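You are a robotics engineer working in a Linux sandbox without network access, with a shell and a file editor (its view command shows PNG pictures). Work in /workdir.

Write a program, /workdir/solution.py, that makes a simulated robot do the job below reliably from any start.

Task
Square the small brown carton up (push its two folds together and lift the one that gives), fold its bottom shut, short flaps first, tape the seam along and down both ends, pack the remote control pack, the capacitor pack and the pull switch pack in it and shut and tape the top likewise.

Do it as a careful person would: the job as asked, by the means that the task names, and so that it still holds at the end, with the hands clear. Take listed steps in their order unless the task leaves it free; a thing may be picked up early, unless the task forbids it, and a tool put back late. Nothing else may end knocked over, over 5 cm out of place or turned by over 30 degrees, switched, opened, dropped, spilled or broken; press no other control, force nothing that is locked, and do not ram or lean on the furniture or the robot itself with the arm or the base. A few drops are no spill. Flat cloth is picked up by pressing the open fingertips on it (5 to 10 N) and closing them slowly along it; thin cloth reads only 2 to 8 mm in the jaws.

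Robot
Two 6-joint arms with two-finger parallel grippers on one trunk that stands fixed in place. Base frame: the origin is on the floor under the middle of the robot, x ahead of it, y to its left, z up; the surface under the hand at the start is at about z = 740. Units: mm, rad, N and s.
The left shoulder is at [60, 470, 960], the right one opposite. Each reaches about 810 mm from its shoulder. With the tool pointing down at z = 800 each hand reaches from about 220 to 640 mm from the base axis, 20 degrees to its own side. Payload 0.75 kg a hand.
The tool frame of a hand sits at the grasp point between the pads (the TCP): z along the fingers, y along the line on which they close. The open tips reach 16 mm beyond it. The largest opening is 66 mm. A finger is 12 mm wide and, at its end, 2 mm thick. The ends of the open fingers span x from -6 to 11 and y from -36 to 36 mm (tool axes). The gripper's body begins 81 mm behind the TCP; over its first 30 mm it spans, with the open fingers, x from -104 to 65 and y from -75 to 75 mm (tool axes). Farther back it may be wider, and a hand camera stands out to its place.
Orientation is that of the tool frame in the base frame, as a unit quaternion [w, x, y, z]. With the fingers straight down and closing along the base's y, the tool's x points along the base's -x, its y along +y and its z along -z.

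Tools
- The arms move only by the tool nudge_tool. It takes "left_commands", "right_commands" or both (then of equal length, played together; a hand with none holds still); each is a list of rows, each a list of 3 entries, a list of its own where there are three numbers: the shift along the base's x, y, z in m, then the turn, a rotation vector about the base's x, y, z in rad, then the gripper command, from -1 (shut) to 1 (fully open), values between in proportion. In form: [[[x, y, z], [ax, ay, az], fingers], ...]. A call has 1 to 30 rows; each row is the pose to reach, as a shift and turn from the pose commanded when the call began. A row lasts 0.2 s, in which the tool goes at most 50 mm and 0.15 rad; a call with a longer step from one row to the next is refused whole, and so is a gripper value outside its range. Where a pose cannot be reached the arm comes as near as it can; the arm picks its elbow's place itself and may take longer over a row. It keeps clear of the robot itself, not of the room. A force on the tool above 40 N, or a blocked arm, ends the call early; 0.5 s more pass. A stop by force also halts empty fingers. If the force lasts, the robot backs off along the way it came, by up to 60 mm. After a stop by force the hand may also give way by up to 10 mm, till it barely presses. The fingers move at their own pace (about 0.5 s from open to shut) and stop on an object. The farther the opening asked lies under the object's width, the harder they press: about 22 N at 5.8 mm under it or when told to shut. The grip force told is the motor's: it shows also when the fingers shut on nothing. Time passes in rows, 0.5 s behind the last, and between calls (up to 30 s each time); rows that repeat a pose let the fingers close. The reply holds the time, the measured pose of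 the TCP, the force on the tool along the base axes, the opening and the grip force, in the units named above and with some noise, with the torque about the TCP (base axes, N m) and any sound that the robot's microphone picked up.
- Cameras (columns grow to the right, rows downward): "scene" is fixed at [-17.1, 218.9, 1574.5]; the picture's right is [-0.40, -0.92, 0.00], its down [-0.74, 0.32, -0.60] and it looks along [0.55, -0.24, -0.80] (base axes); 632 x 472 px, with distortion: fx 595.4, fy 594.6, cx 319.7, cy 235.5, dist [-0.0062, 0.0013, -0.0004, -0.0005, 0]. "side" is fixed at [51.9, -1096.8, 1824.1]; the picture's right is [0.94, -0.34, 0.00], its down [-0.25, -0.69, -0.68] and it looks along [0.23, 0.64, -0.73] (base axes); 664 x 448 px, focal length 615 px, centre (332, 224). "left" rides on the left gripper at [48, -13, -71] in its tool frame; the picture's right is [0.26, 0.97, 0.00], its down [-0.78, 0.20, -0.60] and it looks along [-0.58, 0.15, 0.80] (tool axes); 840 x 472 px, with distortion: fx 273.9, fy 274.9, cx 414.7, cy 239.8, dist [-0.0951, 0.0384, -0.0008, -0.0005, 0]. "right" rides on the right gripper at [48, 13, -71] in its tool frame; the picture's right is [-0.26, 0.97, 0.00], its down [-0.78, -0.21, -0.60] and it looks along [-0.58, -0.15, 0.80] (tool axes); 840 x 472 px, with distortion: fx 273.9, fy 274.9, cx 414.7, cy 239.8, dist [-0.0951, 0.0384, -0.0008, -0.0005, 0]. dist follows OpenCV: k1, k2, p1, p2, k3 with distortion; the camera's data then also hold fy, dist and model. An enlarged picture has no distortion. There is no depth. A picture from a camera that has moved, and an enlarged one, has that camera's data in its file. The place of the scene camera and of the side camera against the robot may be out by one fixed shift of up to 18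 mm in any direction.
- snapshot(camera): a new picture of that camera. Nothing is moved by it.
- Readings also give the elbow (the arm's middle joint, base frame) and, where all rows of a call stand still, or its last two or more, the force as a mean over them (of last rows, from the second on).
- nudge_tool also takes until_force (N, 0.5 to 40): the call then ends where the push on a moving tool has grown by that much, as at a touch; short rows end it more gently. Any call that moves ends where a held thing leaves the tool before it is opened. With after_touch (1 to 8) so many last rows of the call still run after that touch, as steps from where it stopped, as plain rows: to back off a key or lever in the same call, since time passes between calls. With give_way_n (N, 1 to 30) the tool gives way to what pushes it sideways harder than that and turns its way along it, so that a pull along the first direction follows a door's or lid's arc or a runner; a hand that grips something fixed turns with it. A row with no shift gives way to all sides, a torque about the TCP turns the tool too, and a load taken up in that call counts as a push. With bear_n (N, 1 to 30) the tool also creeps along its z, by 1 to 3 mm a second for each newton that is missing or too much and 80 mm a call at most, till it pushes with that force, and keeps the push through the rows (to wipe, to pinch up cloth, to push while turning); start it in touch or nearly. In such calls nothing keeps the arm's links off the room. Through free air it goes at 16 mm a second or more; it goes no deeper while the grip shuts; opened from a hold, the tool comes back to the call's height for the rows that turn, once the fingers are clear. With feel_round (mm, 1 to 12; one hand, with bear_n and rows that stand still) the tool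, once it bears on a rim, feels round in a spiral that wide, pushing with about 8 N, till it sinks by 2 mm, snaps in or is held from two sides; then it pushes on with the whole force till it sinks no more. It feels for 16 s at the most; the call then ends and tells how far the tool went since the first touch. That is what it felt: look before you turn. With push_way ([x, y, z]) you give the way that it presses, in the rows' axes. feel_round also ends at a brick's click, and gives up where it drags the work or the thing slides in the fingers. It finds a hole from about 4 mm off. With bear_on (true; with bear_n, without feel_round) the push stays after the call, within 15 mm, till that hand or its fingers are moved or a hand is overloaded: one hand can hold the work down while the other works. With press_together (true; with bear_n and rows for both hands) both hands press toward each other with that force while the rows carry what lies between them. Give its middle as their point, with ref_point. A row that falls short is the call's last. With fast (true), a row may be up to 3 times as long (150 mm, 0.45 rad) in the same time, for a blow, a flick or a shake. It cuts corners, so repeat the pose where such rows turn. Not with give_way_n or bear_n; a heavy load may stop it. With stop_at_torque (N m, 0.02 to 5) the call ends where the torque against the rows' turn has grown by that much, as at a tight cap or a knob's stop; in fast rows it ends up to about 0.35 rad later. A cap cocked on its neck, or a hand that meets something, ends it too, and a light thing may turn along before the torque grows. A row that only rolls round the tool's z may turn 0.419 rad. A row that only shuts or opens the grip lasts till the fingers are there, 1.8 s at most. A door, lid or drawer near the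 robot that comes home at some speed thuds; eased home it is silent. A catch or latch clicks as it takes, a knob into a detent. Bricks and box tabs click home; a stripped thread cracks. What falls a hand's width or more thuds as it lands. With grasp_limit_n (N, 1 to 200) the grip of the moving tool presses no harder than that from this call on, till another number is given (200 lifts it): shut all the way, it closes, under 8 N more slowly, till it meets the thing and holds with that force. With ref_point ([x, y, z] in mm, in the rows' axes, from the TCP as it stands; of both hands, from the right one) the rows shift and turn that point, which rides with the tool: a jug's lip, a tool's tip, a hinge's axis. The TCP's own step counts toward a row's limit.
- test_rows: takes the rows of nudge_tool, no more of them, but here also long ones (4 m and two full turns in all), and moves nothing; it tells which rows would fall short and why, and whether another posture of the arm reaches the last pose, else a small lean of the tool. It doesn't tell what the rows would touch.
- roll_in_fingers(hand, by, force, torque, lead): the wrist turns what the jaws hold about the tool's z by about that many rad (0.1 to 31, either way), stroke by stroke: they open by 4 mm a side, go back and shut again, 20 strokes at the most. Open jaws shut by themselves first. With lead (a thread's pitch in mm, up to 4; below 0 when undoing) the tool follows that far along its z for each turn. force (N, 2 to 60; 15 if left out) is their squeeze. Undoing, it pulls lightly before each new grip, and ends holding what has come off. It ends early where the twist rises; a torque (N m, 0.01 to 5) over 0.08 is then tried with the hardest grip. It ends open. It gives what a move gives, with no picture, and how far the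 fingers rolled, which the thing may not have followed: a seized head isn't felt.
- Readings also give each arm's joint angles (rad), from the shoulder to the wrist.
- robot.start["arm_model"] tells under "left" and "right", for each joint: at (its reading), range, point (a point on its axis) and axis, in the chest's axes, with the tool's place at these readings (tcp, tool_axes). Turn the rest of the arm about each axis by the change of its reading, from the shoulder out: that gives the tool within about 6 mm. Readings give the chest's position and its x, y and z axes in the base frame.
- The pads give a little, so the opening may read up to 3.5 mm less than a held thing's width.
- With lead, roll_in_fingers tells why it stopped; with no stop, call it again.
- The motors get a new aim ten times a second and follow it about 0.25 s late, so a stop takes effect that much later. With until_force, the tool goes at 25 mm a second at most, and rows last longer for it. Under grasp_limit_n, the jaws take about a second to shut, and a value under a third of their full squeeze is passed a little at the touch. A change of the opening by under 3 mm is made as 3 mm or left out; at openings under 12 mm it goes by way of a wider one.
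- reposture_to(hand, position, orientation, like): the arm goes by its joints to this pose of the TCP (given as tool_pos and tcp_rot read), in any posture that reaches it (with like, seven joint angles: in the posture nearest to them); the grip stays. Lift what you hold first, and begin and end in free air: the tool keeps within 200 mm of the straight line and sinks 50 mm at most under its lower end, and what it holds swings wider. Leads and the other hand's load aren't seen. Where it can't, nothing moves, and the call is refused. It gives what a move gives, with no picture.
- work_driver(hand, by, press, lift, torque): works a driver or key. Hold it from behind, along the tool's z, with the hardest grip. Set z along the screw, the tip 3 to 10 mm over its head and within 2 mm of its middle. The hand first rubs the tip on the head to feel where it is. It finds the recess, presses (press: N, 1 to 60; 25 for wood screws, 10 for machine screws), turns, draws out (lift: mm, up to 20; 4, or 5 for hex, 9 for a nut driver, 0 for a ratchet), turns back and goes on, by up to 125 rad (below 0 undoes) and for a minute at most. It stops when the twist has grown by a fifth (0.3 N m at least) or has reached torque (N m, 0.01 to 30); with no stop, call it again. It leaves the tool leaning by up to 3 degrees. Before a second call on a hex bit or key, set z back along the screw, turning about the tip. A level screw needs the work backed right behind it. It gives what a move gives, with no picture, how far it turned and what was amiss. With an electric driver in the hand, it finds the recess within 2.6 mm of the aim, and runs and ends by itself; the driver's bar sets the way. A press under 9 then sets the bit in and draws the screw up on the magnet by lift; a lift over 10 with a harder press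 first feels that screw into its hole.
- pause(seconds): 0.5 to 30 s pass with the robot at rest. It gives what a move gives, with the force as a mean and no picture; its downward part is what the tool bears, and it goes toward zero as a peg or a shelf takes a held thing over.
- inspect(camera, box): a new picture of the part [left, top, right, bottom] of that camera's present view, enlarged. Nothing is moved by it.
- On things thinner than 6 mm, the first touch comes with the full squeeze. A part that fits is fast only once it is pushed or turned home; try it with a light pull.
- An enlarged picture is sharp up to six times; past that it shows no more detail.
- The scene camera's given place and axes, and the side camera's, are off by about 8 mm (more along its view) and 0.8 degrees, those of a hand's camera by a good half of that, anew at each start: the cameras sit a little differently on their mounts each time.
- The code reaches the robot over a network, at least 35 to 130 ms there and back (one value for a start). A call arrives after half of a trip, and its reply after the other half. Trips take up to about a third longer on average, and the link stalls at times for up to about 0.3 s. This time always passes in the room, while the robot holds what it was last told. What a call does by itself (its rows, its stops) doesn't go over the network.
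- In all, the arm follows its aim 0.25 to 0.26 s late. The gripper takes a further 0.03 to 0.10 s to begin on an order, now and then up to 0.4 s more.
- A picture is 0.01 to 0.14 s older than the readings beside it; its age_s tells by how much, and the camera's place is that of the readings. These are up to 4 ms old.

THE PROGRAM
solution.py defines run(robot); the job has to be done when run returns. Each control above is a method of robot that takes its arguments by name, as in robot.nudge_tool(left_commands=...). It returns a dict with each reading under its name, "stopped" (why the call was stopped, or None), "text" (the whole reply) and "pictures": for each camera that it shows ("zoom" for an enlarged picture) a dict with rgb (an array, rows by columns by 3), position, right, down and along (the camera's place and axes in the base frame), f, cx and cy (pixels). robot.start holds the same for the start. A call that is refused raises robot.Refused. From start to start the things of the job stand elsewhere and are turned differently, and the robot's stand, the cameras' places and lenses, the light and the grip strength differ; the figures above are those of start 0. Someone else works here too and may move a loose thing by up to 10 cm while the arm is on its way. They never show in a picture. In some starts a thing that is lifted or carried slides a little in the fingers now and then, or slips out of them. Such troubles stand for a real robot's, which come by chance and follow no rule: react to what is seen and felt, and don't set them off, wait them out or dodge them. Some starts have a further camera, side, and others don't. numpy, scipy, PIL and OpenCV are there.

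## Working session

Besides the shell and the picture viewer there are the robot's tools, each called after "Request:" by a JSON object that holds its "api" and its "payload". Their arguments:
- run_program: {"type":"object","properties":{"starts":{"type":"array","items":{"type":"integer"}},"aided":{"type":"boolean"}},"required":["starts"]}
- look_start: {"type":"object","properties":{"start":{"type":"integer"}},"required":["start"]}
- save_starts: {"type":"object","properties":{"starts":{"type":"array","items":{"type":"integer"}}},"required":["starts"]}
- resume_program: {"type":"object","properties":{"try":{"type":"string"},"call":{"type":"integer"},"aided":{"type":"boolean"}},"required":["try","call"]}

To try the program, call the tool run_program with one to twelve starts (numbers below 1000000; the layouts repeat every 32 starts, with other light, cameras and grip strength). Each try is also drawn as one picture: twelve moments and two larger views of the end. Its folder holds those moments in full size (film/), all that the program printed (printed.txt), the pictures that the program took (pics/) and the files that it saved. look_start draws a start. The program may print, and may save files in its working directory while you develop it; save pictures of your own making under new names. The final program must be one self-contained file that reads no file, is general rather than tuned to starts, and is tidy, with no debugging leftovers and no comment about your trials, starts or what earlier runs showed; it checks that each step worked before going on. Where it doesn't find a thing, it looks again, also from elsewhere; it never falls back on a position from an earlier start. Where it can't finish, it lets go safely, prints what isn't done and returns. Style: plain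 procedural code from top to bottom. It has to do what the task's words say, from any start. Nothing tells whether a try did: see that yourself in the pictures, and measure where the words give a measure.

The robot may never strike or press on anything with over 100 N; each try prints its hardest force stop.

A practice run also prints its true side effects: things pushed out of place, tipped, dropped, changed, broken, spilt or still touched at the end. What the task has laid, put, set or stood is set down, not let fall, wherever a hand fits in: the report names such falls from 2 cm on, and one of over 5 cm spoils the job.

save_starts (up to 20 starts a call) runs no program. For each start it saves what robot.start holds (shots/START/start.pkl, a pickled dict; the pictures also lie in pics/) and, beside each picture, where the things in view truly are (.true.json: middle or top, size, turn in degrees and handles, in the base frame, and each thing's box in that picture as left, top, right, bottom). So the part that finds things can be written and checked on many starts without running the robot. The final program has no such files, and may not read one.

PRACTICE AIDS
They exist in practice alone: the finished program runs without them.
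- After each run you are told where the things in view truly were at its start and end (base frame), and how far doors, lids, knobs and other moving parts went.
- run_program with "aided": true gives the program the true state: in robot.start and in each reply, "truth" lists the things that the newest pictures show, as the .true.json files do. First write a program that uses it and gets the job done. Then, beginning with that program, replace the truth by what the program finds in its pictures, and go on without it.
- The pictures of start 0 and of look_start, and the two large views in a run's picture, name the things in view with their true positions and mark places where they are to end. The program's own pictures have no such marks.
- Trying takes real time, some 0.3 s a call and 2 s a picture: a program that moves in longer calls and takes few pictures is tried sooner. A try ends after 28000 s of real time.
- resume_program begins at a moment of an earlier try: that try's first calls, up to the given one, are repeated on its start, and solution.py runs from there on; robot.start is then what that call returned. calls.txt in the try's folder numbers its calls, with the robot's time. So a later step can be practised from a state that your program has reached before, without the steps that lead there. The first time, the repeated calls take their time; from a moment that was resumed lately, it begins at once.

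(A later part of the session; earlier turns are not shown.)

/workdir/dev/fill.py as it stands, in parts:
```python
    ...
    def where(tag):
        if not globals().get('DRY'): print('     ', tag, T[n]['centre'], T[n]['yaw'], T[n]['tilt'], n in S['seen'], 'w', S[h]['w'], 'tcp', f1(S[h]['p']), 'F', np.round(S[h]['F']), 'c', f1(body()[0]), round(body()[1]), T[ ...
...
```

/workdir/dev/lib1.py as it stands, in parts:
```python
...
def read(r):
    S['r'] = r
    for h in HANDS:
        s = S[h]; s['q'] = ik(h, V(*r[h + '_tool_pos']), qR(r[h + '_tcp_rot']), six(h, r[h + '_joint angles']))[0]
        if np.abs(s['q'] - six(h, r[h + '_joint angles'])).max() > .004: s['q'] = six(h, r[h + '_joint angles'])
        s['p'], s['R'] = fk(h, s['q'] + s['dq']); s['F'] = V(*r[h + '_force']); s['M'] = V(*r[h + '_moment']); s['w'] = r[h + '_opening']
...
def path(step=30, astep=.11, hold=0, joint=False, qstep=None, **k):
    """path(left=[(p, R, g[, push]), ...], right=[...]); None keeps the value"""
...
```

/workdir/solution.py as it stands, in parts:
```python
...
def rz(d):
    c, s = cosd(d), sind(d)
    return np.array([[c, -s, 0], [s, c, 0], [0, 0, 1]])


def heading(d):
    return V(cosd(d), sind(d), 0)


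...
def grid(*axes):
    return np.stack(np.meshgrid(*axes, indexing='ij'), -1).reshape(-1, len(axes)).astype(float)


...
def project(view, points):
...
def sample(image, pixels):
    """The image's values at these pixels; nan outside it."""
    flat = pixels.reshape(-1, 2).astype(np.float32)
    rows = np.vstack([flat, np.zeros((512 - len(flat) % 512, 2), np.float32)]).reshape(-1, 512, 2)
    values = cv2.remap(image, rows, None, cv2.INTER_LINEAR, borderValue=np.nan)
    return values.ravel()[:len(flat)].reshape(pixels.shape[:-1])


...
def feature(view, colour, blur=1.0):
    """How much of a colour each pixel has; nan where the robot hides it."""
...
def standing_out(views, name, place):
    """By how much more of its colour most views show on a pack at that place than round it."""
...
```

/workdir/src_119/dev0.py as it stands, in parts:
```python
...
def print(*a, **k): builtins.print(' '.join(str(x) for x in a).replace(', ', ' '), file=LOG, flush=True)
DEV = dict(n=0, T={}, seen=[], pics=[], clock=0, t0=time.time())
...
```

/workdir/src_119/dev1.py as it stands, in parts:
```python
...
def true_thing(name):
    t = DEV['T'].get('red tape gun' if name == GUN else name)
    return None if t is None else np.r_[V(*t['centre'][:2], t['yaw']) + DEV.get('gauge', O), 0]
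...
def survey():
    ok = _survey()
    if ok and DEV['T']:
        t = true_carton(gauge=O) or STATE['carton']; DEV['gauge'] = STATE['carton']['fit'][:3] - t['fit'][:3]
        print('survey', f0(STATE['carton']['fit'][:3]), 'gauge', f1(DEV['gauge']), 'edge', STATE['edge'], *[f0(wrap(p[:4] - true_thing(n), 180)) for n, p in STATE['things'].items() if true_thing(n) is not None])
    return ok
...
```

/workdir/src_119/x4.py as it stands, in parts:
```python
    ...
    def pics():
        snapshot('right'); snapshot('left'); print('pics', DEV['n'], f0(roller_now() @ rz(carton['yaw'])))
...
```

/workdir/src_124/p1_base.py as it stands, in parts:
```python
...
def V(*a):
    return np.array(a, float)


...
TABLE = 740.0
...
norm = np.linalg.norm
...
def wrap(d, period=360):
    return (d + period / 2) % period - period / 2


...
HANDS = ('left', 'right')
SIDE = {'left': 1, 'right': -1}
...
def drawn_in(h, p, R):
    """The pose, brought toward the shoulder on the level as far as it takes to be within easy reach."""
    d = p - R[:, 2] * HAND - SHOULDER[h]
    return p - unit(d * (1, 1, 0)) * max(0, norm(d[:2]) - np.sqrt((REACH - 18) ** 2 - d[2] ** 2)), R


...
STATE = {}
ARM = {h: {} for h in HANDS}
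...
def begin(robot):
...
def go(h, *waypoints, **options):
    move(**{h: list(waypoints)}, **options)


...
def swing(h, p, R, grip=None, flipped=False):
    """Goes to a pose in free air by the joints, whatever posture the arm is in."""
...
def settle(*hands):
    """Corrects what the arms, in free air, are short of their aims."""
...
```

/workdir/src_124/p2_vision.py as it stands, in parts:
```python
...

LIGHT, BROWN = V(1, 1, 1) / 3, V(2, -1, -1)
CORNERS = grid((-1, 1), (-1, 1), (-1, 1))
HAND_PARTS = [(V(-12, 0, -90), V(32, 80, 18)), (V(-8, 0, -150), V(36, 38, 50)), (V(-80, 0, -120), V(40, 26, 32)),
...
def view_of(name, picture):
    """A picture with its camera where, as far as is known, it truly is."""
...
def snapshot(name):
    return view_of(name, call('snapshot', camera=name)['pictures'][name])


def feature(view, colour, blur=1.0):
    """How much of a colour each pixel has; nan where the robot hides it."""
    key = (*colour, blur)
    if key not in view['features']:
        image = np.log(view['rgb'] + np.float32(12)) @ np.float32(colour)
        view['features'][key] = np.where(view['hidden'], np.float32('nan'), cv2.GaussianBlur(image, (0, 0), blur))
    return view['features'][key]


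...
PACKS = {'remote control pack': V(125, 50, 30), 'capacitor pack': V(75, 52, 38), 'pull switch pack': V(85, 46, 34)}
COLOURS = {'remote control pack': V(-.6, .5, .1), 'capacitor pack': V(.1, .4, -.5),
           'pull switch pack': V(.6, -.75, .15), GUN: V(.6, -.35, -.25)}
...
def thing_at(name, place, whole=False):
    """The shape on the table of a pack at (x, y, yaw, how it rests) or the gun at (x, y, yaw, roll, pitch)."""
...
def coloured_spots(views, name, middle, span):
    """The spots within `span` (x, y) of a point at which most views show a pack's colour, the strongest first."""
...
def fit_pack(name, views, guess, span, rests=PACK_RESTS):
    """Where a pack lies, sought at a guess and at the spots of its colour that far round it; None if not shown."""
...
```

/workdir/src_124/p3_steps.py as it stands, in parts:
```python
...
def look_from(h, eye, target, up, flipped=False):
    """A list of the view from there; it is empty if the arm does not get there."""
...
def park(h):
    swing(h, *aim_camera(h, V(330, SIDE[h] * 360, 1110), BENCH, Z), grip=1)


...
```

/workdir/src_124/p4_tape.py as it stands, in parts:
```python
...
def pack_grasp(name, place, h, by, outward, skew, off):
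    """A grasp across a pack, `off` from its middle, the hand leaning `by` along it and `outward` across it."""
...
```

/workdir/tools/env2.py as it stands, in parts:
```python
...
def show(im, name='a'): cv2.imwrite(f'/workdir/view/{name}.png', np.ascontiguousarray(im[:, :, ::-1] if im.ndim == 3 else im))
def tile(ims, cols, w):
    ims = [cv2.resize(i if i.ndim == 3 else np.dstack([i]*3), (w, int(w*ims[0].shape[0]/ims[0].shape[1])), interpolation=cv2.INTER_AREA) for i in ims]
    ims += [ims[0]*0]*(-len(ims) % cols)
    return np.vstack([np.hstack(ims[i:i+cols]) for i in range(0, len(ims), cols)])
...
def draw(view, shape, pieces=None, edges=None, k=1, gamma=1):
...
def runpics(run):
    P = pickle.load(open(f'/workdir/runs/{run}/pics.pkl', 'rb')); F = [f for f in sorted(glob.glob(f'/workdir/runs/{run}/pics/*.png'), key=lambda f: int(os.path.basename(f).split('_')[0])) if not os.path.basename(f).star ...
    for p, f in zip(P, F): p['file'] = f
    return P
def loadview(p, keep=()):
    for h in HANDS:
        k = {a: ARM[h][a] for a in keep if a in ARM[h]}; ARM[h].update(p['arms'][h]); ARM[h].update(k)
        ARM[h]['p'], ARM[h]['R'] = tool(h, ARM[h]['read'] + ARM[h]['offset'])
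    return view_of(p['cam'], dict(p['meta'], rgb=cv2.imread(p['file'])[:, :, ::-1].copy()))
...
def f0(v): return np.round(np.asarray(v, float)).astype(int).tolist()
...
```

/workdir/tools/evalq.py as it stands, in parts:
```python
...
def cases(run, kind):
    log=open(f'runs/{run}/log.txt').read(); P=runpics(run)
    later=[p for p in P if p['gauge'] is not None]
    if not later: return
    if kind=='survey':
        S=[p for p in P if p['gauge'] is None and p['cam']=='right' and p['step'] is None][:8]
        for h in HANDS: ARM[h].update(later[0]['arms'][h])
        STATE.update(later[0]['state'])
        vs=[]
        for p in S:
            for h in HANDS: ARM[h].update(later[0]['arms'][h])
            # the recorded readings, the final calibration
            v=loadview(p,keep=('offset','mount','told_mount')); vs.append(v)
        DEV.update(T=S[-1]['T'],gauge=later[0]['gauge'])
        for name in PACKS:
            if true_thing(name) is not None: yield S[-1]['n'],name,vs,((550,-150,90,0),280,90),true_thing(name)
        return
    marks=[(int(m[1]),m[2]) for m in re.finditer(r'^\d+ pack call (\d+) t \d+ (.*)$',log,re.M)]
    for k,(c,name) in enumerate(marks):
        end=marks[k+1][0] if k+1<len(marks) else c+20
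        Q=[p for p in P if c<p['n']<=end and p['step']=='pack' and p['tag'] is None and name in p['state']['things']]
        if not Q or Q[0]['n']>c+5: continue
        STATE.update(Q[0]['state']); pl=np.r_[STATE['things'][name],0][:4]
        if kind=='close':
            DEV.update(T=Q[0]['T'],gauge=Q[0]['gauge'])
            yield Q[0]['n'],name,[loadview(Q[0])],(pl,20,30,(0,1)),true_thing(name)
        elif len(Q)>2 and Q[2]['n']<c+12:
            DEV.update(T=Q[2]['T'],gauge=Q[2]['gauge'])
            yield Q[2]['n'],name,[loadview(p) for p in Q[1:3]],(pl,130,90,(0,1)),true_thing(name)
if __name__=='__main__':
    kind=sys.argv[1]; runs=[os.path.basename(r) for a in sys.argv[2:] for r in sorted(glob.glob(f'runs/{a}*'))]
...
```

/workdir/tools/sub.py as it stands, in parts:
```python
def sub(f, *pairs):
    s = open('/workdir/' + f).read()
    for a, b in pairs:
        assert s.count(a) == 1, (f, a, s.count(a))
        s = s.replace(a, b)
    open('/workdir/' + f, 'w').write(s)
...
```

```bash
cd /workdir; cat src/dev0.py; cat > src/x15.py <<'EOF'
def main(robot):
    begin(robot)
    STATE['troubles'] = RuntimeError, ValueError, robot.Refused
    for h in HANDS:
        view_of(h, robot.start['pictures'][h])
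    try: survey()
    except RuntimeError as e: print(e)
    name = 'capacitor pack'; t = true_thing(name); print(t, STATE['things'])
    target = V(*t[:2], TABLE + 20); DEV['tag'] = 'find'
    for h in HANDS[::-1]:
        for back, aside, up in ((110, 40, -X), (60, 120, Z), (170, 100, -X), (-60, 120, Z)):
            eye = V(np.clip(target[0] - back, 290, 520), SIDE[h] * max(SIDE[h] * target[1] + aside, 120), 1100)
            look_from(h, eye, target, up)
        park(h)
    DEV['tag'] = 'close'; h = 'right'
    p, R = pack_grasp(name, t, h, 30, 0, 0, 12)
    above = drawn_in(h, p + Z * 170 - R[:, 2] * 70, R)
    swing(h, *above, 1); snapshot(h)
    go(h, (p - R[:, 2] * 80,)); settle(h); snapshot(h)
    go(h, above); park(h)
EOF
tools/b.sh src/dev1.py src/x15.py
```

```text
# ---- dev hooks (not in the final program)
import builtins, pickle, time, copy
LOG = open('log.txt', 'w')
def print(*a, **k): builtins.print(' '.join(str(x) for x in a).replace(', ', ' '), file=LOG, flush=True)
DEV = dict(n=0, T={}, seen=[], pics=[], clock=0, t0=time.time())
def _short(n): return n.replace('small brown carton', 'c').replace(' flap', '')
def _truth(r):
    if 'truth' in r:
        for t in r['truth']: DEV['T'][_short(t['name'])] = t
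        DEV['seen'] = [_short(t['name']) for t in r['truth']]
    if 'clock' in r: DEV['clock'] = r['clock']
_call = call
def call(name, **k):
    r = _call(name, **k); DEV['n'] += 1; _truth(r)
    if r.get('stopped'): print('   STOP', DEV['n'], str(r['stopped'])[:100])
    for l in r['text'].split('\n'):
        if l.startswith('heard') and l.replace('rip', '').replace('snap', '').strip(', ') != 'heard:': print('   ', DEV['n'], l)
    if name in ('snapshot', 'inspect'):
        pic = next(iter(r['pictures'].values()))
        DEV['pics'].append(dict(n=DEV['n'], cam=k['camera'], meta={a: b for a, b in pic.items() if a != 'rgb'}, arms=copy.deepcopy(ARM), T=dict(DEV['T']), seen=DEV['seen'], tag=DEV.get('tag'), step=DEV.get('step'), gauge=DEV.get('gauge'), state=copy.deepcopy({a: b for a, b in STATE.items() if a not in ('robot', 'views', 'troubles')})))
    return r
def dump(): pickle.dump(DEV['pics'], open('pics.pkl', 'wb'))
def mark(name):
    pickle.dump((ARM, {k: v for k, v in STATE.items() if k != 'robot'}, {k: v for k, v in DEV.items() if k != 'pics'}), open(name + '.pkl', 'wb')); dump()
    print('MARK', name, 'call', DEV['n'], 't', round(DEV['clock']), 'real', round(time.time() - DEV['t0']))
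def resume(robot, f):
    a, s, d = pickle.load(open('/workdir/runs/' + f, 'rb'))
    for h in HANDS: ARM[h].update(a[h])
    STATE.update(s, robot=robot); DEV.update(d, t0=time.time())
    if 'left_tool_pos' in robot.start: take_readings(robot.start)
def f0(v): return np.round(np.asarray(v, float)).astype(int).tolist()
def f1(v): return np.round(np.asarray(v, float), 1).tolist()
ok
```

Request:
{"api": "run_program", "payload": {"starts": [198,193,196,197], "aided": true}}

```text
start 198: the program ran to its end; ended at 115 s after 82 calls; force stops 0; side effects: none; picture: runs/126_start198/film.png
truly, at the start (base frame, mm): small brown carton middle [320.0, 8.0, 742.0], turned -109.0 degrees; remote control pack middle [526.0, -18.0, 755.0], turned -98.0 degrees; small brown carton inside top [277.0, 22.0, 818.0], turned -109.0 degrees; capacitor pack middle [533.0, -184.0, 759.0], turned -85.0 degrees; pull switch pack middle [440.0, -215.0, 757.0], turned -111.0 degrees; small brown carton back top flap middle [356.0, -162.0, 751.0], turned to 0.0 degrees (shut 90.0, open 0.0); small brown carton back wall middle [272.0, -134.0, 751.0], turned to 178.0 degrees (shut 90.0, open 0.0); small brown carton right top flap middle [341.0, -194.0, 744.0], turned to -0.0 degrees (shut 90.0, open 0.0); small brown carton right wall middle [261.0, -167.0, 744.0], turned to 2.0 degrees (shut 90.0, open 0.0); small brown carton left wall middle [331.0, 42.0, 748.0], turned to 2.0 degrees (shut 90.0, open 0.0); small brown carton left bottom flap middle [250.0, 69.0, 748.0], turned to 0.0 degrees (shut 90.0, open 0.0); small brown carton back bottom flap middle [188.0, -106.0, 751.0], turned to 0.0 degrees (shut 90.0, open 0.0); small brown carton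 front bottom flap middle [235.0, 37.0, 742.0], turned to 0.0 degrees (shut 90.0, open 0.0); small brown carton left top flap middle [411.0, 15.0, 748.0], turned to 0.0 degrees (shut 90.0, open 0.0); small brown carton front top flap middle [404.0, -20.0, 742.0], turned to 0.0 degrees (shut 90.0, open 0.0); red tape gun middle [356.0, 355.0, 769.0], turned 2.0 degrees
truly, at the end (base frame, mm): small brown carton middle [320.0, 8.0, 742.0], turned -109.0 degrees; remote control pack middle [526.0, -18.0, 755.0], turned -98.0 degrees; small brown carton inside top [277.0, 22.0, 818.0], turned -109.0 degrees; capacitor pack middle [533.0, -184.0, 759.0], turned -85.0 degrees; pull switch pack middle [440.0, -215.0, 757.0], turned -111.0 degrees; red tape gun middle [356.0, 355.0, 769.0], turned 2.0 degrees; small brown carton right top flap middle [341.0, -194.0, 744.0], turned to -0.0 degrees (shut 90.0, open 0.0); small brown carton back top flap middle [356.0, -162.0, 751.0], turned to 0.0 degrees (shut 90.0, open 0.0); small brown carton right wall middle [261.0, -167.0, 744.0], turned to 2.0 degrees (shut 90.0, open 0.0); small brown carton back wall middle [272.0, -134.0, 751.0], turned to 178.0 degrees (shut 90.0, open 0.0); small brown carton left bottom flap middle [250.0, 69.0, 748.0], turned to 0.0 degrees (shut 90.0, open 0.0); small brown carton back bottom flap middle [188.0, -106.0, 751.0], turned to 0.0 degrees (shut 90.0, open 0.0); blue plug middle [554.0, -458.0, 746.0], turned 179.0 degrees; small brown carton left wall middle [331.0, 42.0, 748.0], turned to 2.0 degrees (shut 90.0, open 0.0); green plug middle [590.0, -458.0, 746.0], turned 179.0 degrees; small brown carton front bottom flap middle [235.0, 37.0, 742.0], turned to 0.0 degrees (shut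 90.0, open 0.0)
truly, parts that move: small brown carton back top flap turns from 90 (shut) to 0 (open) degrees: 0 at the start, 0 to 0 on the way, 0 at the end; small brown carton back wall turns from 90 (shut) to 0 (open) degrees: 178 at the start, 178 to 178 on the way, 178 at the end; small brown carton right top flap turns from 90 (shut) to 0 (open) degrees: -0 at the start, -0 to -0 on the way, -0 at the end; small brown carton right wall turns from 90 (shut) to 0 (open) degrees: 2 at the start, 2 to 2 on the way, 2 at the end; small brown carton left wall turns from 90 (shut) to 0 (open) degrees: 2 at the start, 2 to 2 on the way, 2 at the end; small brown carton left bottom flap turns from 90 (shut) to 0 (open) degrees: 0 at the start, 0 to 0 on the way, 0 at the end; small brown carton back bottom flap turns from 90 (shut) to 0 (open) degrees: 0 at the start, 0 to 0 on the way, 0 at the end; small brown carton front bottom flap turns from 90 (shut) to 0 (open) degrees: 0 at the start, 0 to 0 on the way, 0 at the end

start 193: the program ran to its end; ended at 100 s after 68 calls; force stops 0; side effects: none; picture: runs/126_start193/film.png
truly, at the start (base frame, mm): small brown carton middle [330.0, 6.0, 742.0], turned -69.0 degrees; remote control pack middle [558.0, -69.0, 755.0], turned -88.0 degrees; small brown carton inside top [288.0, -11.0, 818.0], turned -69.0 degrees; capacitor pack middle [568.0, -230.0, 759.0], turned -74.0 degrees; pull switch pack middle [455.0, -309.0, 757.0], turned -99.0 degrees; small brown carton left top flap middle [396.0, 69.0, 748.0], turned to 0.0 degrees (shut 90.0, open 0.0); small brown carton left wall middle [317.0, 38.0, 748.0], turned to 2.0 degrees (shut 90.0, open 0.0); small brown carton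 front top flap middle [412.0, 38.0, 742.0], turned to 0.0 degrees (shut 90.0, open 0.0); small brown carton left bottom flap middle [238.0, 7.0, 748.0], turned to 0.0 degrees (shut 90.0, open 0.0); small brown carton front bottom flap middle [247.0, -27.0, 742.0], turned to 0.0 degrees (shut 90.0, open 0.0); small brown carton back bottom flap middle [302.0, -166.0, 751.0], turned to 0.0 degrees (shut 90.0, open 0.0); small brown carton right bottom flap middle [318.0, -198.0, 744.0], turned to -0.0 degrees (shut 90.0, open 0.0); small brown carton back wall middle [385.0, -134.0, 751.0], turned to 178.0 degrees (shut 90.0, open 0.0); red tape gun middle [406.0, 301.0, 769.0], turned 13.0 degrees; small brown carton right wall middle [397.0, -167.0, 744.0], turned to 2.0 degrees (shut 90.0, open 0.0); small brown carton back top flap middle [467.0, -101.0, 751.0], turned to 0.0 degrees (shut 90.0, open 0.0)
truly, at the end (base frame, mm): remote control pack middle [558.0, -69.0, 755.0], turned -88.0 degrees; small brown carton inside top [288.0, -11.0, 818.0], turned -69.0 degrees; capacitor pack middle [568.0, -230.0, 759.0], turned -74.0 degrees; pull switch pack middle [455.0, -309.0, 757.0], turned -99.0 degrees; red tape gun middle [406.0, 301.0, 769.0], turned 13.0 degrees; small brown carton right bottom flap middle [318.0, -198.0, 744.0], turned to -0.0 degrees (shut 90.0, open 0.0); small brown carton back bottom flap middle [302.0, -166.0, 751.0], turned to 0.0 degrees (shut 90.0, open 0.0); small brown carton right wall middle [397.0, -167.0, 744.0], turned to 2.0 degrees (shut 90.0, open 0.0); small brown carton back wall middle [385.0, -134.0, 751.0], turned to 178.0 degrees (shut 90.0, open 0.0); small brown carton right top flap middle [476.0, -136.0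, 744.0], turned to -0.0 degrees (shut 90.0, open 0.0); small brown carton left top flap middle [396.0, 69.0, 748.0], turned to 0.0 degrees (shut 90.0, open 0.0); small brown carton back top flap middle [467.0, -101.0, 751.0], turned to 0.0 degrees (shut 90.0, open 0.0); small brown carton left wall middle [317.0, 38.0, 748.0], turned to 2.0 degrees (shut 90.0, open 0.0); small brown carton front top flap middle [412.0, 38.0, 742.0], turned to 0.0 degrees (shut 90.0, open 0.0); small brown carton front bottom flap middle [247.0, -27.0, 742.0], turned to 0.0 degrees (shut 90.0, open 0.0); small brown carton left bottom flap middle [238.0, 7.0, 748.0], turned to 0.0 degrees (shut 90.0, open 0.0)
truly, parts that move: small brown carton left top flap turns from 90 (shut) to 0 (open) degrees: 0 at the start, 0 to 0 on the way, 0 at the end; small brown carton left wall turns from 90 (shut) to 0 (open) degrees: 2 at the start, 2 to 2 on the way, 2 at the end; small brown carton front top flap turns from 90 (shut) to 0 (open) degrees: 0 at the start, 0 to 0 on the way, 0 at the end; small brown carton left bottom flap turns from 90 (shut) to 0 (open) degrees: 0 at the start, 0 to 0 on the way, 0 at the end; small brown carton front bottom flap turns from 90 (shut) to 0 (open) degrees: 0 at the start, 0 to 0 on the way, 0 at the end; small brown carton back bottom flap turns from 90 (shut) to 0 (open) degrees: 0 at the start, 0 to 0 on the way, 0 at the end; small brown carton right bottom flap turns from 90 (shut) to 0 (open) degrees: -0 at the start, -0 to -0 on the way, -0 at the end; small brown carton back wall turns from 90 (shut) to 0 (open) degrees: 178 at the start, 178 to 178 on the way, 178 at the end

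start 196: the program ran to its end; ended at 92 s after 63 calls; force stops 0; side effects: none; picture: runs/126_start196/film.png
truly, at the start (base frame, mm): remote control pack middle [602.0, -57.0, 755.0], turned -100.0 degrees; small brown carton inside top [368.0, 72.0, 818.0], turned -87.0 degrees; capacitor pack middle [609.0, -261.0, 759.0], turned -67.0 degrees; pull switch pack middle [466.0, -301.0, 757.0], turned -80.0 degrees; small brown carton right bottom flap middle [338.0, -115.0, 744.0], turned to -0.0 degrees (shut 90.0, open 0.0); small brown carton right wall middle [423.0, -111.0, 744.0], turned to 2.0 degrees (shut 90.0, open 0.0); small brown carton back bottom flap middle [332.0, -81.0, 751.0], turned to 0.0 degrees (shut 90.0, open 0.0); small brown carton back wall middle [421.0, -76.0, 751.0], turned to 178.0 degrees (shut 90.0, open 0.0); small brown carton left bottom flap middle [326.0, 104.0, 748.0], turned to 0.0 degrees (shut 90.0, open 0.0); small brown carton left wall middle [411.0, 109.0, 748.0], turned to 2.0 degrees (shut 90.0, open 0.0); small brown carton front bottom flap middle [324.0, 69.0, 742.0], turned to 0.0 degrees (shut 90.0, open 0.0); small brown carton right top flap middle [508.0, -106.0, 744.0], turned to -0.0 degrees (shut 90.0, open 0.0); small brown carton back top flap middle [510.0, -71.0, 751.0], turned to 0.0 degrees (shut 90.0, open 0.0); red tape gun middle [409.0, 312.0, 769.0], turned 16.0 degrees; small brown carton left top flap middle [496.0, 114.0, 748.0], turned to 0.0 degrees (shut 90.0, open 0.0); small brown carton front top flap middle [501.0, 79.0, 742.0], turned to 0.0 degrees (shut 90.0, open 0.0)
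truly, at the end (base frame, mm): small brown carton middle [413.0, 74.0, 742.0], turned -87.0 degrees; remote control pack middle [602.0, -57.0, 755.0], turned -100.0 degrees; small brown carton inside top [368.0, 72.0, 818.0], turned -87.0 degrees; capacitor pack middle [609.0, -261.0, 759.0], turned -67.0 degrees; pull switch pack middle [466.0, -301.0, 757.0], turned -80.0 degrees; red tape gun middle [409.0, 312.0, 769.0], turned 16.0 degrees; blue plug middle [604.0, -508.0, 746.0], turned 179.0 degrees; green plug middle [640.0, -508.0, 746.0], turned 179.0 degrees; red plug middle [676.0, -508.0, 746.0], turned 179.0 degrees; small brown carton right top flap middle [508.0, -106.0, 744.0], turned to -0.0 degrees (shut 90.0, open 0.0); yellow plug middle [710.0, -508.0, 746.0], turned 1.0 degrees; small brown carton left bottom flap middle [326.0, 104.0, 748.0], turned to 0.0 degrees (shut 90.0, open 0.0); small brown carton left wall middle [411.0, 109.0, 748.0], turned to 2.0 degrees (shut 90.0, open 0.0); small brown carton back top flap middle [510.0, -71.0, 751.0], turned to 0.0 degrees (shut 90.0, open 0.0); small brown carton right wall middle [423.0, -111.0, 744.0], turned to 2.0 degrees (shut 90.0, open 0.0); black plug middle [746.0, -508.0, 746.0], turned 1.0 degrees
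truly, parts that move: small brown carton right bottom flap turns from 90 (shut) to 0 (open) degrees: -0 at the start, -0 to -0 on the way, -0 at the end; small brown carton right wall turns from 90 (shut) to 0 (open) degrees: 2 at the start, 2 to 2 on the way, 2 at the end; small brown carton back bottom flap turns from 90 (shut) to 0 (open) degrees: 0 at the start, 0 to 0 on the way, 0 at the end; small brown carton back wall turns from 90 (shut) to 0 (open) degrees: 178 at the start, 178 to 178 on the way, 178 at the end; small brown carton left bottom flap turns from 90 (shut) to 0 (open) degrees: 0 at the start, 0 to 0 on the way, 0 at the end; small brown carton left wall turns from 90 (shut) to 0 (open) degrees: 2 at the start, 2 to 2 on the way, 2 at the end; small brown carton front bottom flap turns from 90 (shut) to 0 (open) degrees: 0 at the start, 0 to 0 on the way, 0 at the end; small brown carton right top flap turns from 90 (shut) to 0 (open) degrees: -0 at the start, -0 to -0 on the way, -0 at the end

start 197: the program ran to its end; ended at 99 s after 67 calls; force stops 0; side effects: none; picture: runs/126_start197/film.png
truly, at the start (base frame, mm): small brown carton middle [325.0, 88.0, 742.0], turned -89.0 degrees; remote control pack middle [506.0, -50.0, 755.0], turned -89.0 degrees; small brown carton inside top [281.0, 87.0, 818.0], turned -89.0 degrees; capacitor pack middle [541.0, -272.0, 759.0], turned -97.0 degrees; pull switch pack middle [445.0, -271.0, 757.0], turned -91.0 degrees; small brown carton left wall middle [325.0, 123.0, 748.0], turned to 2.0 degrees (shut 90.0, open 0.0); small brown carton left top flap middle [410.0, 124.0, 748.0], turned to 0.0 degrees (shut 90.0, open 0.0); small brown carton left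 bottom flap middle [240.0, 122.0, 748.0], turned to 0.0 degrees (shut 90.0, open 0.0); small brown carton front top flap middle [414.0, 89.0, 742.0], turned to 0.0 degrees (shut 90.0, open 0.0); small brown carton front bottom flap middle [236.0, 86.0, 742.0], turned to 0.0 degrees (shut 90.0, open 0.0); small brown carton back wall middle [327.0, -62.0, 751.0], turned to 178.0 degrees (shut 90.0, open 0.0); small brown carton back bottom flap middle [238.0, -63.0, 751.0], turned to 0.0 degrees (shut 90.0, open 0.0); small brown carton back top flap middle [416.0, -61.0, 751.0], turned to 0.0 degrees (shut 90.0, open 0.0); red tape gun middle [336.0, 307.0, 769.0], turned 7.0 degrees
truly, at the end (base frame, mm): small brown carton middle [325.0, 88.0, 742.0], turned -89.0 degrees; remote control pack middle [506.0, -50.0, 755.0], turned -89.0 degrees; small brown carton inside top [281.0, 87.0, 818.0], turned -89.0 degrees; capacitor pack middle [541.0, -272.0, 759.0], turned -97.0 degrees; pull switch pack middle [445.0, -271.0, 757.0], turned -91.0 degrees; red tape gun middle [336.0, 307.0, 769.0], turned 7.0 degrees; small brown carton left wall middle [325.0, 123.0, 748.0], turned to 2.0 degrees (shut 90.0, open 0.0); small brown carton left top flap middle [410.0, 124.0, 748.0], turned to 0.0 degrees (shut 90.0, open 0.0); small brown carton left bottom flap middle [240.0, 122.0, 748.0], turned to 0.0 degrees (shut 90.0, open 0.0); small brown carton right wall middle [328.0, -98.0, 744.0], turned to 2.0 degrees (shut 90.0, open 0.0); small brown carton right top flap middle [412.0, -96.0, 744.0], turned to -0.0 degrees (shut 90.0, open 0.0); small brown carton right bottom flap middle [243.0, -98.0, 744.0], turned to -0.0 degrees (shut 90.0, open 0.0); small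 brown carton back wall middle [327.0, -62.0, 751.0], turned to 178.0 degrees (shut 90.0, open 0.0); small brown carton front top flap middle [414.0, 89.0, 742.0], turned to 0.0 degrees (shut 90.0, open 0.0); small brown carton front bottom flap middle [236.0, 86.0, 742.0], turned to 0.0 degrees (shut 90.0, open 0.0); small brown carton back top flap middle [416.0, -61.0, 751.0], turned to 0.0 degrees (shut 90.0, open 0.0)
truly, parts that move: small brown carton left wall turns from 90 (shut) to 0 (open) degrees: 2 at the start, 2 to 2 on the way, 2 at the end; small brown carton left top flap turns from 90 (shut) to 0 (open) degrees: 0 at the start, 0 to 0 on the way, 0 at the end; small brown carton left bottom flap turns from 90 (shut) to 0 (open) degrees: 0 at the start, 0 to 0 on the way, 0 at the end; small brown carton front top flap turns from 90 (shut) to 0 (open) degrees: 0 at the start, 0 to 0 on the way, 0 at the end; small brown carton front bottom flap turns from 90 (shut) to 0 (open) degrees: 0 at the start, 0 to 0 on the way, 0 at the end; small brown carton back wall turns from 90 (shut) to 0 (open) degrees: 178 at the start, 178 to 178 on the way, 178 at the end; small brown carton back bottom flap turns from 90 (shut) to 0 (open) degrees: 0 at the start, 0 to 0 on the way, 0 at the end; small brown carton back top flap turns from 90 (shut) to 0 (open) degrees: 0 at the start, 0 to 0 on the way, 0 at the end
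```

```bash
cd /workdir; cp final_124.py solution.py; tail -n 5 runs/126_*/log.txt; cat > /tmp/c1.py <<'EOF'
exec(open('/workdir/tools/env2.py').read())
name='capacitor pack'
ims=[]
for run in ('126_start198','126_start193'):
    P=runpics(run)
    Q=[p for p in P if p['tag'] in('find','close')]
    for p in [Q[0],Q[1],Q[4],Q[-1]]:
        STATE.update(p['state']); DEV.update(T=p['T'],gauge=p['gauge'] if p['gauge'] is not None else O)
        v=loadview(p); t=true_thing(name)
        c=project(v,V(*t[:2],TABLE+19)); x0=int(np.clip(c[0]-170,0,500)); y0=int(np.clip(c[1]-100,0,272))
        cr=lambda im: im[y0:y0+200,x0:x0+340]
        ims.append(cr(v['rgb']))
        for col in (V(.1,.4,-.5),V(-.5,.75,-.25),V(-.8,1,-.2)):
            f=feature(v,col); f=f-np.nanmedian(cr(f)); ims.append(cr(np.nan_to_num(128+f*400).clip(0,255).astype(np.uint8)))
        top=V(*t[:2],TABLE+38)+grid((-28,-10,10,28),(-20,0,20),[0])@rz(t[2]).T
        ar=np.array([V(*t[:2],TABLE)+rz(t[2])@(heading(b)*V(62,51,0)) for b in range(0,360,20)])
        g=lambda pts: np.nanmedian([sample(np.where(v['hidden'],np.nan,v['rgb'][...,k]).astype(np.float32),project(v,pts)) for k in range(3)],1)
        print(run,p['n'],p['cam'],g(top),g(ar),round(standing_out([v],name,t),3))
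show(tile(ims,4,340),'a')
EOF
python /tmp/c1.py
```

```text
==> runs/126_start193/log.txt <==
survey [356 -63 112] gauge [-0.8 1.4 1.0] edge 189.0 [-2 1 1 0] [0 3 -2 0] [5 3 0 0] [3 -1 -1 0]
[ 567.18484284 -228.62466729  -72.95489904    0.        ] {'tape gun': array([403.27305927 303.85215855  14.83676913   0.        ,
         0.        ]) 'remote control pack': array([556.80940866 -64.12797552  91.22464326   0.        ]) 'capacitor pack': array([ 572.4104687  -226.11532133  106.93787398    0.        ]) 'pull switch pack': array([ 457.49475566 -308.37103168   81.09794139    0.        ])}
END call 68 t 100 real 101

==> runs/126_start196/log.txt <==
  File "solution.py" line 285 in plan_rows
    raise RuntimeError('the %s arm cannot reach %s' % (h np.round(p)))
RuntimeError: the right arm cannot reach [ 612. -317.  877.]

END call 63 t 92 real 92

==> runs/126_start197/log.txt <==
survey [331 14 92] gauge [5.2 0.9 0.8] edge 168.0 [-3 0 1 0] [1 4 -1 0] [2 2 1 0] [0 2 -2 0]
[ 546.20129624 -271.14362785  -96.21301388    0.        ] {'tape gun': array([338.05702766 308.06355187   8.49528077   0.        ,
         0.        ]) 'remote control pack': array([512.38439013 -45.05197449  91.05299313   0.        ]) 'capacitor pack': array([ 548.26246696 -268.93031403   84.74034284    0.        ]) 'pull switch pack': array([ 450.6189468  -268.54560908   87.93951529    0.        ])}
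END call 67 t 99 real 99

==> runs/126_start198/log.txt <==
    found capa [640 -147 81 0] true [533 -184 759] -85 t0
survey [294 -64 72] gauge [-1.7 -1.7 0.4] edge 165.0 [-2 1 1 0] [-1 2 0 0] [-72 39 -15 0] [2 1 -1 0]
[ 531.32328178 -185.7335085   -84.57000217    0.        ] {'tape gun': array([352.29058819 354.51165342   3.4220181    0.        ,
         0.        ]) 'remote control pack': array([522.92249102 -17.31359687  82.37149652   0.        ]) 'capacitor pack': array([ 639.72792608 -147.02142311   80.90072779    0.        ]) 'pull switch pack': array([ 440.46596483 -215.64189343   68.74994259    0.        ])}
END call 82 t 115 real 115
126_start198 59 right [233.42 222.99 118.25] [180.5  148.18  86.9 ] 0.226
126_start198 61 right [240.92 218.34 105.6 ] [197.09 168.28 102.94] 0.098
126_start198 68 left [255.   255.   254.64] [219.03 187.46 121.61] 0.362
126_start198 80 right [245.83 234.66 111.78] [216.55 178.05  92.64] 0.124
126_start193 45 right [254.38 249.08  86.52] [248.74 217.07 147.49] 0.317
126_start193 47 right [246.86 229.28 104.28] [233.7  205.81 142.79] 0.267
126_start193 54 left [255.   254.19 249.56] [244.94 212.96 145.51] 0.442
126_start193 66 right [245.7  216.75  58.88] [234.02 204.57 127.73] 0.643
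```

View /workdir/view/a.png

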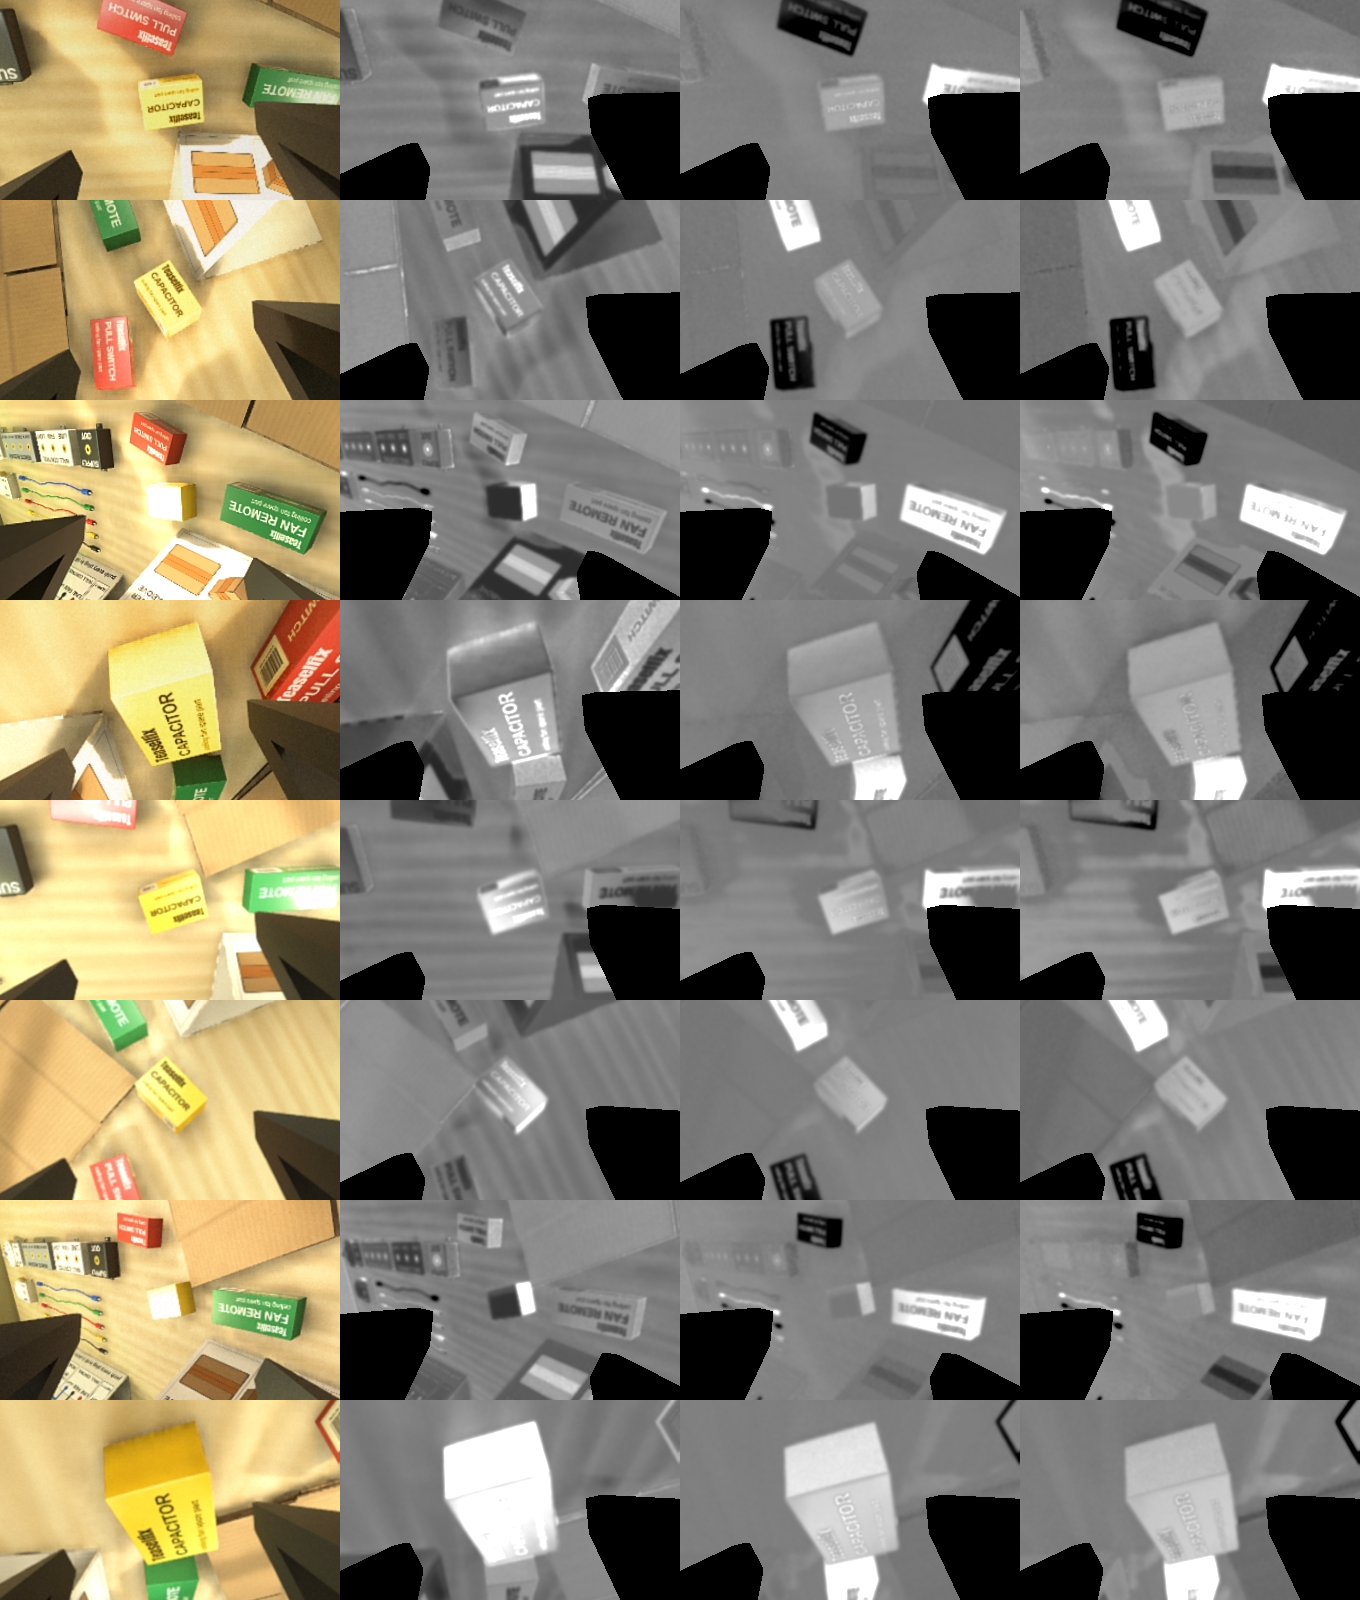

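```bash
cd /workdir; cat > /tmp/c2.py <<'EOF'
exec(open('/workdir/tools/env2.py').read())
name='capacitor pack'
seen=set(); rows=[]
for r in sorted(glob.glob('runs/*/pics.pkl'),reverse=True):
    run=r.split('/')[1]; s=run.split('start')[1]
    if s in seen: continue
    try: P=runpics(run)
    except Exception: continue
    later=[p for p in P if p['gauge'] is not None]
    S=[p for p in P if p['gauge'] is None and p['cam']=='right' and p['step'] is None][:10]
    if not later or len(S)<8 or 'file' not in S[-1] or not os.path.exists(S[-1]['file']): continue
    seen.add(s)
    for h in HANDS: ARM[h].update(later[0]['arms'][h])
    STATE.update(later[0]['state']); DEV.update(T=S[-1]['T'],gauge=later[0]['gauge']); t=true_thing(name)
    if t is None: continue
    for p in S:
        for h in HANDS: ARM[h].update(later[0]['arms'][h])
        v=loadview(p,keep=('offset','mount','told_mount'))
        top=V(*t[:2],TABLE+38)+grid((-28,-10,10,28),(-20,-7,7,20),[0])@rz(t[2]).T
        ar=np.array([V(*t[:2],TABLE)+rz(t[2])@(heading(b)*V(62,51,0)) for b in range(0,360,20)])
        L=np.log(v['rgb']+np.float32(12)); F=[np.where(v['hidden'],np.nan,cv2.GaussianBlur(x,(0,0),1)).astype(np.float32) for x in (L[...,1]-L[...,0],L[...,1]-L[...,2])]
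        a=np.array([sample(f,project(v,top)) for f in F]); b=np.array([sample(f,project(v,ar)) for f in F])
        if np.isfinite(a).mean()>.8 and np.isfinite(b).mean()>.5: rows.append((int(s),*np.nanmedian(a,1),*np.nanmedian(b,1)))
R=np.array(rows); np.save('/tmp/R.npy',R); print(len(seen),len(R))
q=(0,2,10,25,50,75,90,98,100)
for n,x in (('pack G-R',R[:,1]),('pack G-B',R[:,2]),('table G-R',R[:,3]),('table G-B',R[:,4]),('d G-R',R[:,1]-R[:,3]),('d G-B',R[:,2]-R[:,4])): print(n,np.percentile(x,q))
for a,b in ((-.1,.5),(1,.5),(1,.3),(.7,.5),(1.2,.4)):
    d=a*(R[:,1]-R[:,3])+b*(R[:,2]-R[:,4]); print(a,b,np.percentile(d,q), np.sort([np.median(d[R[:,0]==s]) for s in set(R[:,0])])[:8])
EOF
time python /tmp/c2.py 2>&1 | tail -20
```

```text
69 170
pack G-R [-0.24 -0.22 -0.18 -0.16 -0.13 -0.07 -0.02 -0.01 -0.  ]
pack G-B [0.54 0.57 0.78 0.93 1.14 1.31 1.45 1.62 1.73]
table G-R [-0.21 -0.2  -0.18 -0.15 -0.13 -0.11 -0.09 -0.06 -0.04]
table G-B [0.33 0.33 0.36 0.37 0.39 0.41 0.44 0.5  0.67]
d G-R [-0.06 -0.05 -0.04 -0.03 -0.01  0.05  0.09  0.13  0.15]
d G-B [0.08 0.14 0.41 0.54 0.74 0.89 1.05 1.18 1.27]
-0.1 0.5 [0.02 0.06 0.21 0.27 0.37 0.45 0.53 0.59 0.64] [0.05 0.08 0.16 0.2  0.2  0.21 0.22 0.22]
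1 0.5 [0.15 0.17 0.25 0.31 0.38 0.43 0.5  0.55 0.59] [0.16 0.18 0.23 0.24 0.25 0.25 0.27 0.28]
1 0.3 [0.11 0.12 0.17 0.2  0.23 0.26 0.3  0.32 0.35] [0.13 0.14 0.16 0.16 0.17 0.18 0.18 0.19]
0.7 0.5 [0.12 0.14 0.23 0.3  0.38 0.44 0.5  0.56 0.6 ] [0.13 0.14 0.22 0.22 0.23 0.25 0.26 0.26]
1.2 0.4 [0.14 0.16 0.21 0.27 0.3  0.35 0.4  0.43 0.46] [0.16 0.19 0.2  0.21 0.22 0.23 0.23 0.24]
real	0m15.617s
user	0m14.559s
sys	0m0.499s
```

```bash
cd /workdir; cat > /tmp/e.py <<'EOF'
exec(open('/workdir/tools/sub.py').read())
sub('src/p2_vision.py',
("LIGHT, BROWN = V(1, 1, 1) / 3, V(2, -1, -1)\n", "LIGHT, BROWN, YELLOW = V(1, 1, 1) / 3, V(2, -1, -1), V(-1, 1.5, -.5)\n"),
('''    """How much of a colour each pixel has; nan where the robot hides it."""
''','''    """How much of a colour each pixel has; nan where the robot hides it. More green than red counts against yellow."""
'''),
('''        image = np.log(view['rgb'] + np.float32(12)) @ np.float32(colour)
''','''        logs = np.log(view['rgb'] + np.float32(12))
        image = logs @ np.float32(colour)
        if colour is YELLOW:
            image -= 2 * (logs[..., 1] - logs[..., 0]).clip(0)
'''),
("'capacitor pack': V(.1, .4, -.5),","'capacitor pack': YELLOW,"))
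EOF
python /tmp/e.py; diff -r src_124 src | grep -v "^Only"
cat > tools/evaly.py <<'EOF'
"""evaly.py old|new : capacitor fits on recorded pictures"""
import sys
_s=open('/workdir/tools/evalq.py').read(); exec(_s[:_s.index("if __name__")])
name='capacitor pack'
if sys.argv[1]=='old': COLOURS[name]=V(.1,.4,-.5)
runs=[r.split('/')[1] for r in sorted(glob.glob('runs/*/pics.pkl'),reverse=True)]
for kind in sys.argv[2:]:
    n=bad=0; errs=[]; t0=time.time(); seen=set()
    for run in runs:
        s=run.split('start')[1]
        if s in seen: continue
        try:
            for c,nm,vs,args,t in cases(run,kind):
                if nm!=name or t is None: continue
                seen.add(s)
                r=fit_pack(name,vs,V(*args[0]),args[1],args[3] if len(args)>3 and kind=='find' else [0]); n+=1
                prior=V(*args[0][:2],0,0)-t; far=kind=='close' and norm(prior[:2])>14
                e=None if r is None else np.r_[(r-t)[:2],wrap(r[2]-t[2],180),r[3]]
                ok=e is not None and norm(e[:2])<9 and abs(e[2])<7 and not e[3]
                if ok: errs.append(e[:3])
                if far and (r is None or norm(r-args[0])>14): ok=True
                if not ok: bad+=1; print(run,c,'prior',f0(prior[:2]),'err',e if e is None else f0(e),flush=True)
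        except (KeyError,FileNotFoundError,TypeError,IndexError) as x: pass
    print(kind,n,'bad',bad,'rms',np.sqrt(np.mean(np.square(errs),0)),'time',round(time.time()-t0),flush=True)
EOF
export OMP_NUM_THREADS=1 OPENBLAS_NUM_THREADS=1; (timeout 500 python tools/evaly.py old close find survey > /tmp/old.txt 2>&1 &  timeout 500 python tools/evaly.py new close find survey > /tmp/new.txt 2>&1; wait); tail -n 30 /tmp/old.txt /tmp/new.txt
```

```text
diff -r src_124/p2_vision.py src/p2_vision.py
5c5
< LIGHT, BROWN = V(1, 1, 1) / 3, V(2, -1, -1)
---
> LIGHT, BROWN, YELLOW = V(1, 1, 1) / 3, V(2, -1, -1), V(-1, 1.5, -.5)
88c88
<     """How much of a colour each pixel has; nan where the robot hides it."""
---
>     """How much of a colour each pixel has; nan where the robot hides it. More green than red counts against yellow."""
91c91,94
<         image = np.log(view['rgb'] + np.float32(12)) @ np.float32(colour)
---
>         logs = np.log(view['rgb'] + np.float32(12))
>         image = logs @ np.float32(colour)
>         if colour is YELLOW:
>             image -= 2 * (logs[..., 1] - logs[..., 0]).clip(0)
324c327
< COLOURS = {'remote control pack': V(-.6, .5, .1), 'capacitor pack': V(.1, .4, -.5),
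---
> COLOURS = {'remote control pack': V(-.6, .5, .1), 'capacitor pack': YELLOW,
==> /tmp/old.txt <==
093_start51 305 prior [3, 2] err None
close 51 bad 1 rms [1.49 1.97 0.53] time 7
find 10 bad 0 rms [1.12 1.42 1.8 ] time 3
117_start160 37 prior [-88, 154] err None
093_start51 37 prior [-78, 100] err [7, 0, 35, 0]
092_start53 37 prior [-78, 101] err None
092_start50 37 prior [-71, 133] err None
086_start35 37 prior [-79, 127] err None
086_start33 37 prior [-16, 78] err [9, 5, 3, 0]
survey 69 bad 6 rms [3.53 2.2  1.18] time 28

==> /tmp/new.txt <==
close 51 bad 0 rms [1.56 1.97 0.57] time 7
092_start53 311 prior [16, 14] err [12, 4, 2, 0]
092_start50 360 prior [-5, 0] err [2, 0, 2, 1]
find 10 bad 2 rms [1.35 1.34 0.89] time 3
122_start201 37 prior [-18, 67] err [4, 0, 33, 0]
117_start160 37 prior [-88, 154] err None
117_start152 37 prior [-22, 63] err [-19, -2, -37, 0]
092_start53 37 prior [-78, 101] err [-33, 7, 82, 0]
092_start50 37 prior [-71, 133] err None
087_start48 37 prior [-33, 39] err [-36, 41, -3, 0]
087_start41 37 prior [-20, 67] err [-12, 13, 86, 0]
086_start45 37 prior [-53, 145] err [11, 8, -45, 0]
086_start35 37 prior [-79, 127] err None
086_start33 37 prior [-16, 78] err [10, 4, 5, 0]
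079_start0 37 prior [-87, 154] err None
069_start26 37 prior [-27, 68] err None
survey 69 bad 12 rms [3.7  2.25 1.75] time 26
```

```bash
cd /workdir; sed -i "s/p\['step'\] is None\]\[:8\]/p['step'] is None and p['tag'] is None][:10]/" tools/evalq.py; cat > /tmp/c3.py <<'EOF'
_s=open('/workdir/tools/evalq.py').read(); exec(_s[:_s.index("if __name__")])
name='capacitor pack'; ims=[]
for run,kind in (('122_start201','survey'),('117_start152','survey'),('087_start48','survey'),('092_start53','find'),('092_start50','find')):
    for c,nm,vs,args,t in cases(run,kind):
        if nm!=name: continue
        r=fit_pack(name,vs,V(*args[0]),args[1],args[3] if len(args)>3 and kind=='find' else [0])
        vis=[v for v in vs if np.isfinite(sample(feature(v,YELLOW),project(v,V(*t[:2],TABLE+38)[None]))).all()]
        print(run,len(vs),len(vis),f0(t),None if r is None else f0(r), f0(coloured_spots(vs,name,V(*args[0][:2],TABLE+30),(args[1]+70,)*2)[:4,:2]))
        for v in (vis+vis+vs)[:2] if kind=='find' else (vis+vis+vs)[-len(vs)-2:-len(vs)]:
            c=project(v,V(*t[:2],TABLE+19)); x0=int(np.clip(c[0]-130,0,580)); y0=int(np.clip(c[1]-90,0,292))
            cr=lambda im: im[y0:y0+180,x0:x0+260]
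            ims.append(cr(draw(v,None if r is None else thing_at(name,r))))
            for col in (V(.1,.4,-.5),YELLOW):
                f=feature(v,col); f=f-np.nanmedian(cr(f)); ims.append(cr(np.nan_to_num(128+f*300).clip(0,255).astype(np.uint8)))
        break
show(tile(ims,6,260),'a')
EOF
python /tmp/c3.py
```

```text
122_start201 10 4 [568, -217, -89, 0] [566, -221, 92, 0] [[572, -216]]
117_start152 10 3 [572, -213, -89, 0] [572, -214, 92, 0] [[576, -220], [692, -452]]
087_start48 8 2 [583, -189, -88, 0] [547, -148, 89, 0] [[580, -192]]
092_start53 2 2 [628, -251, -76, 0] [640, -247, -74, 0] [[632, -256]]
092_start50 2 2 [621, -283, -92, 0] [623, -284, 89, 1] [[624, -283]]
```

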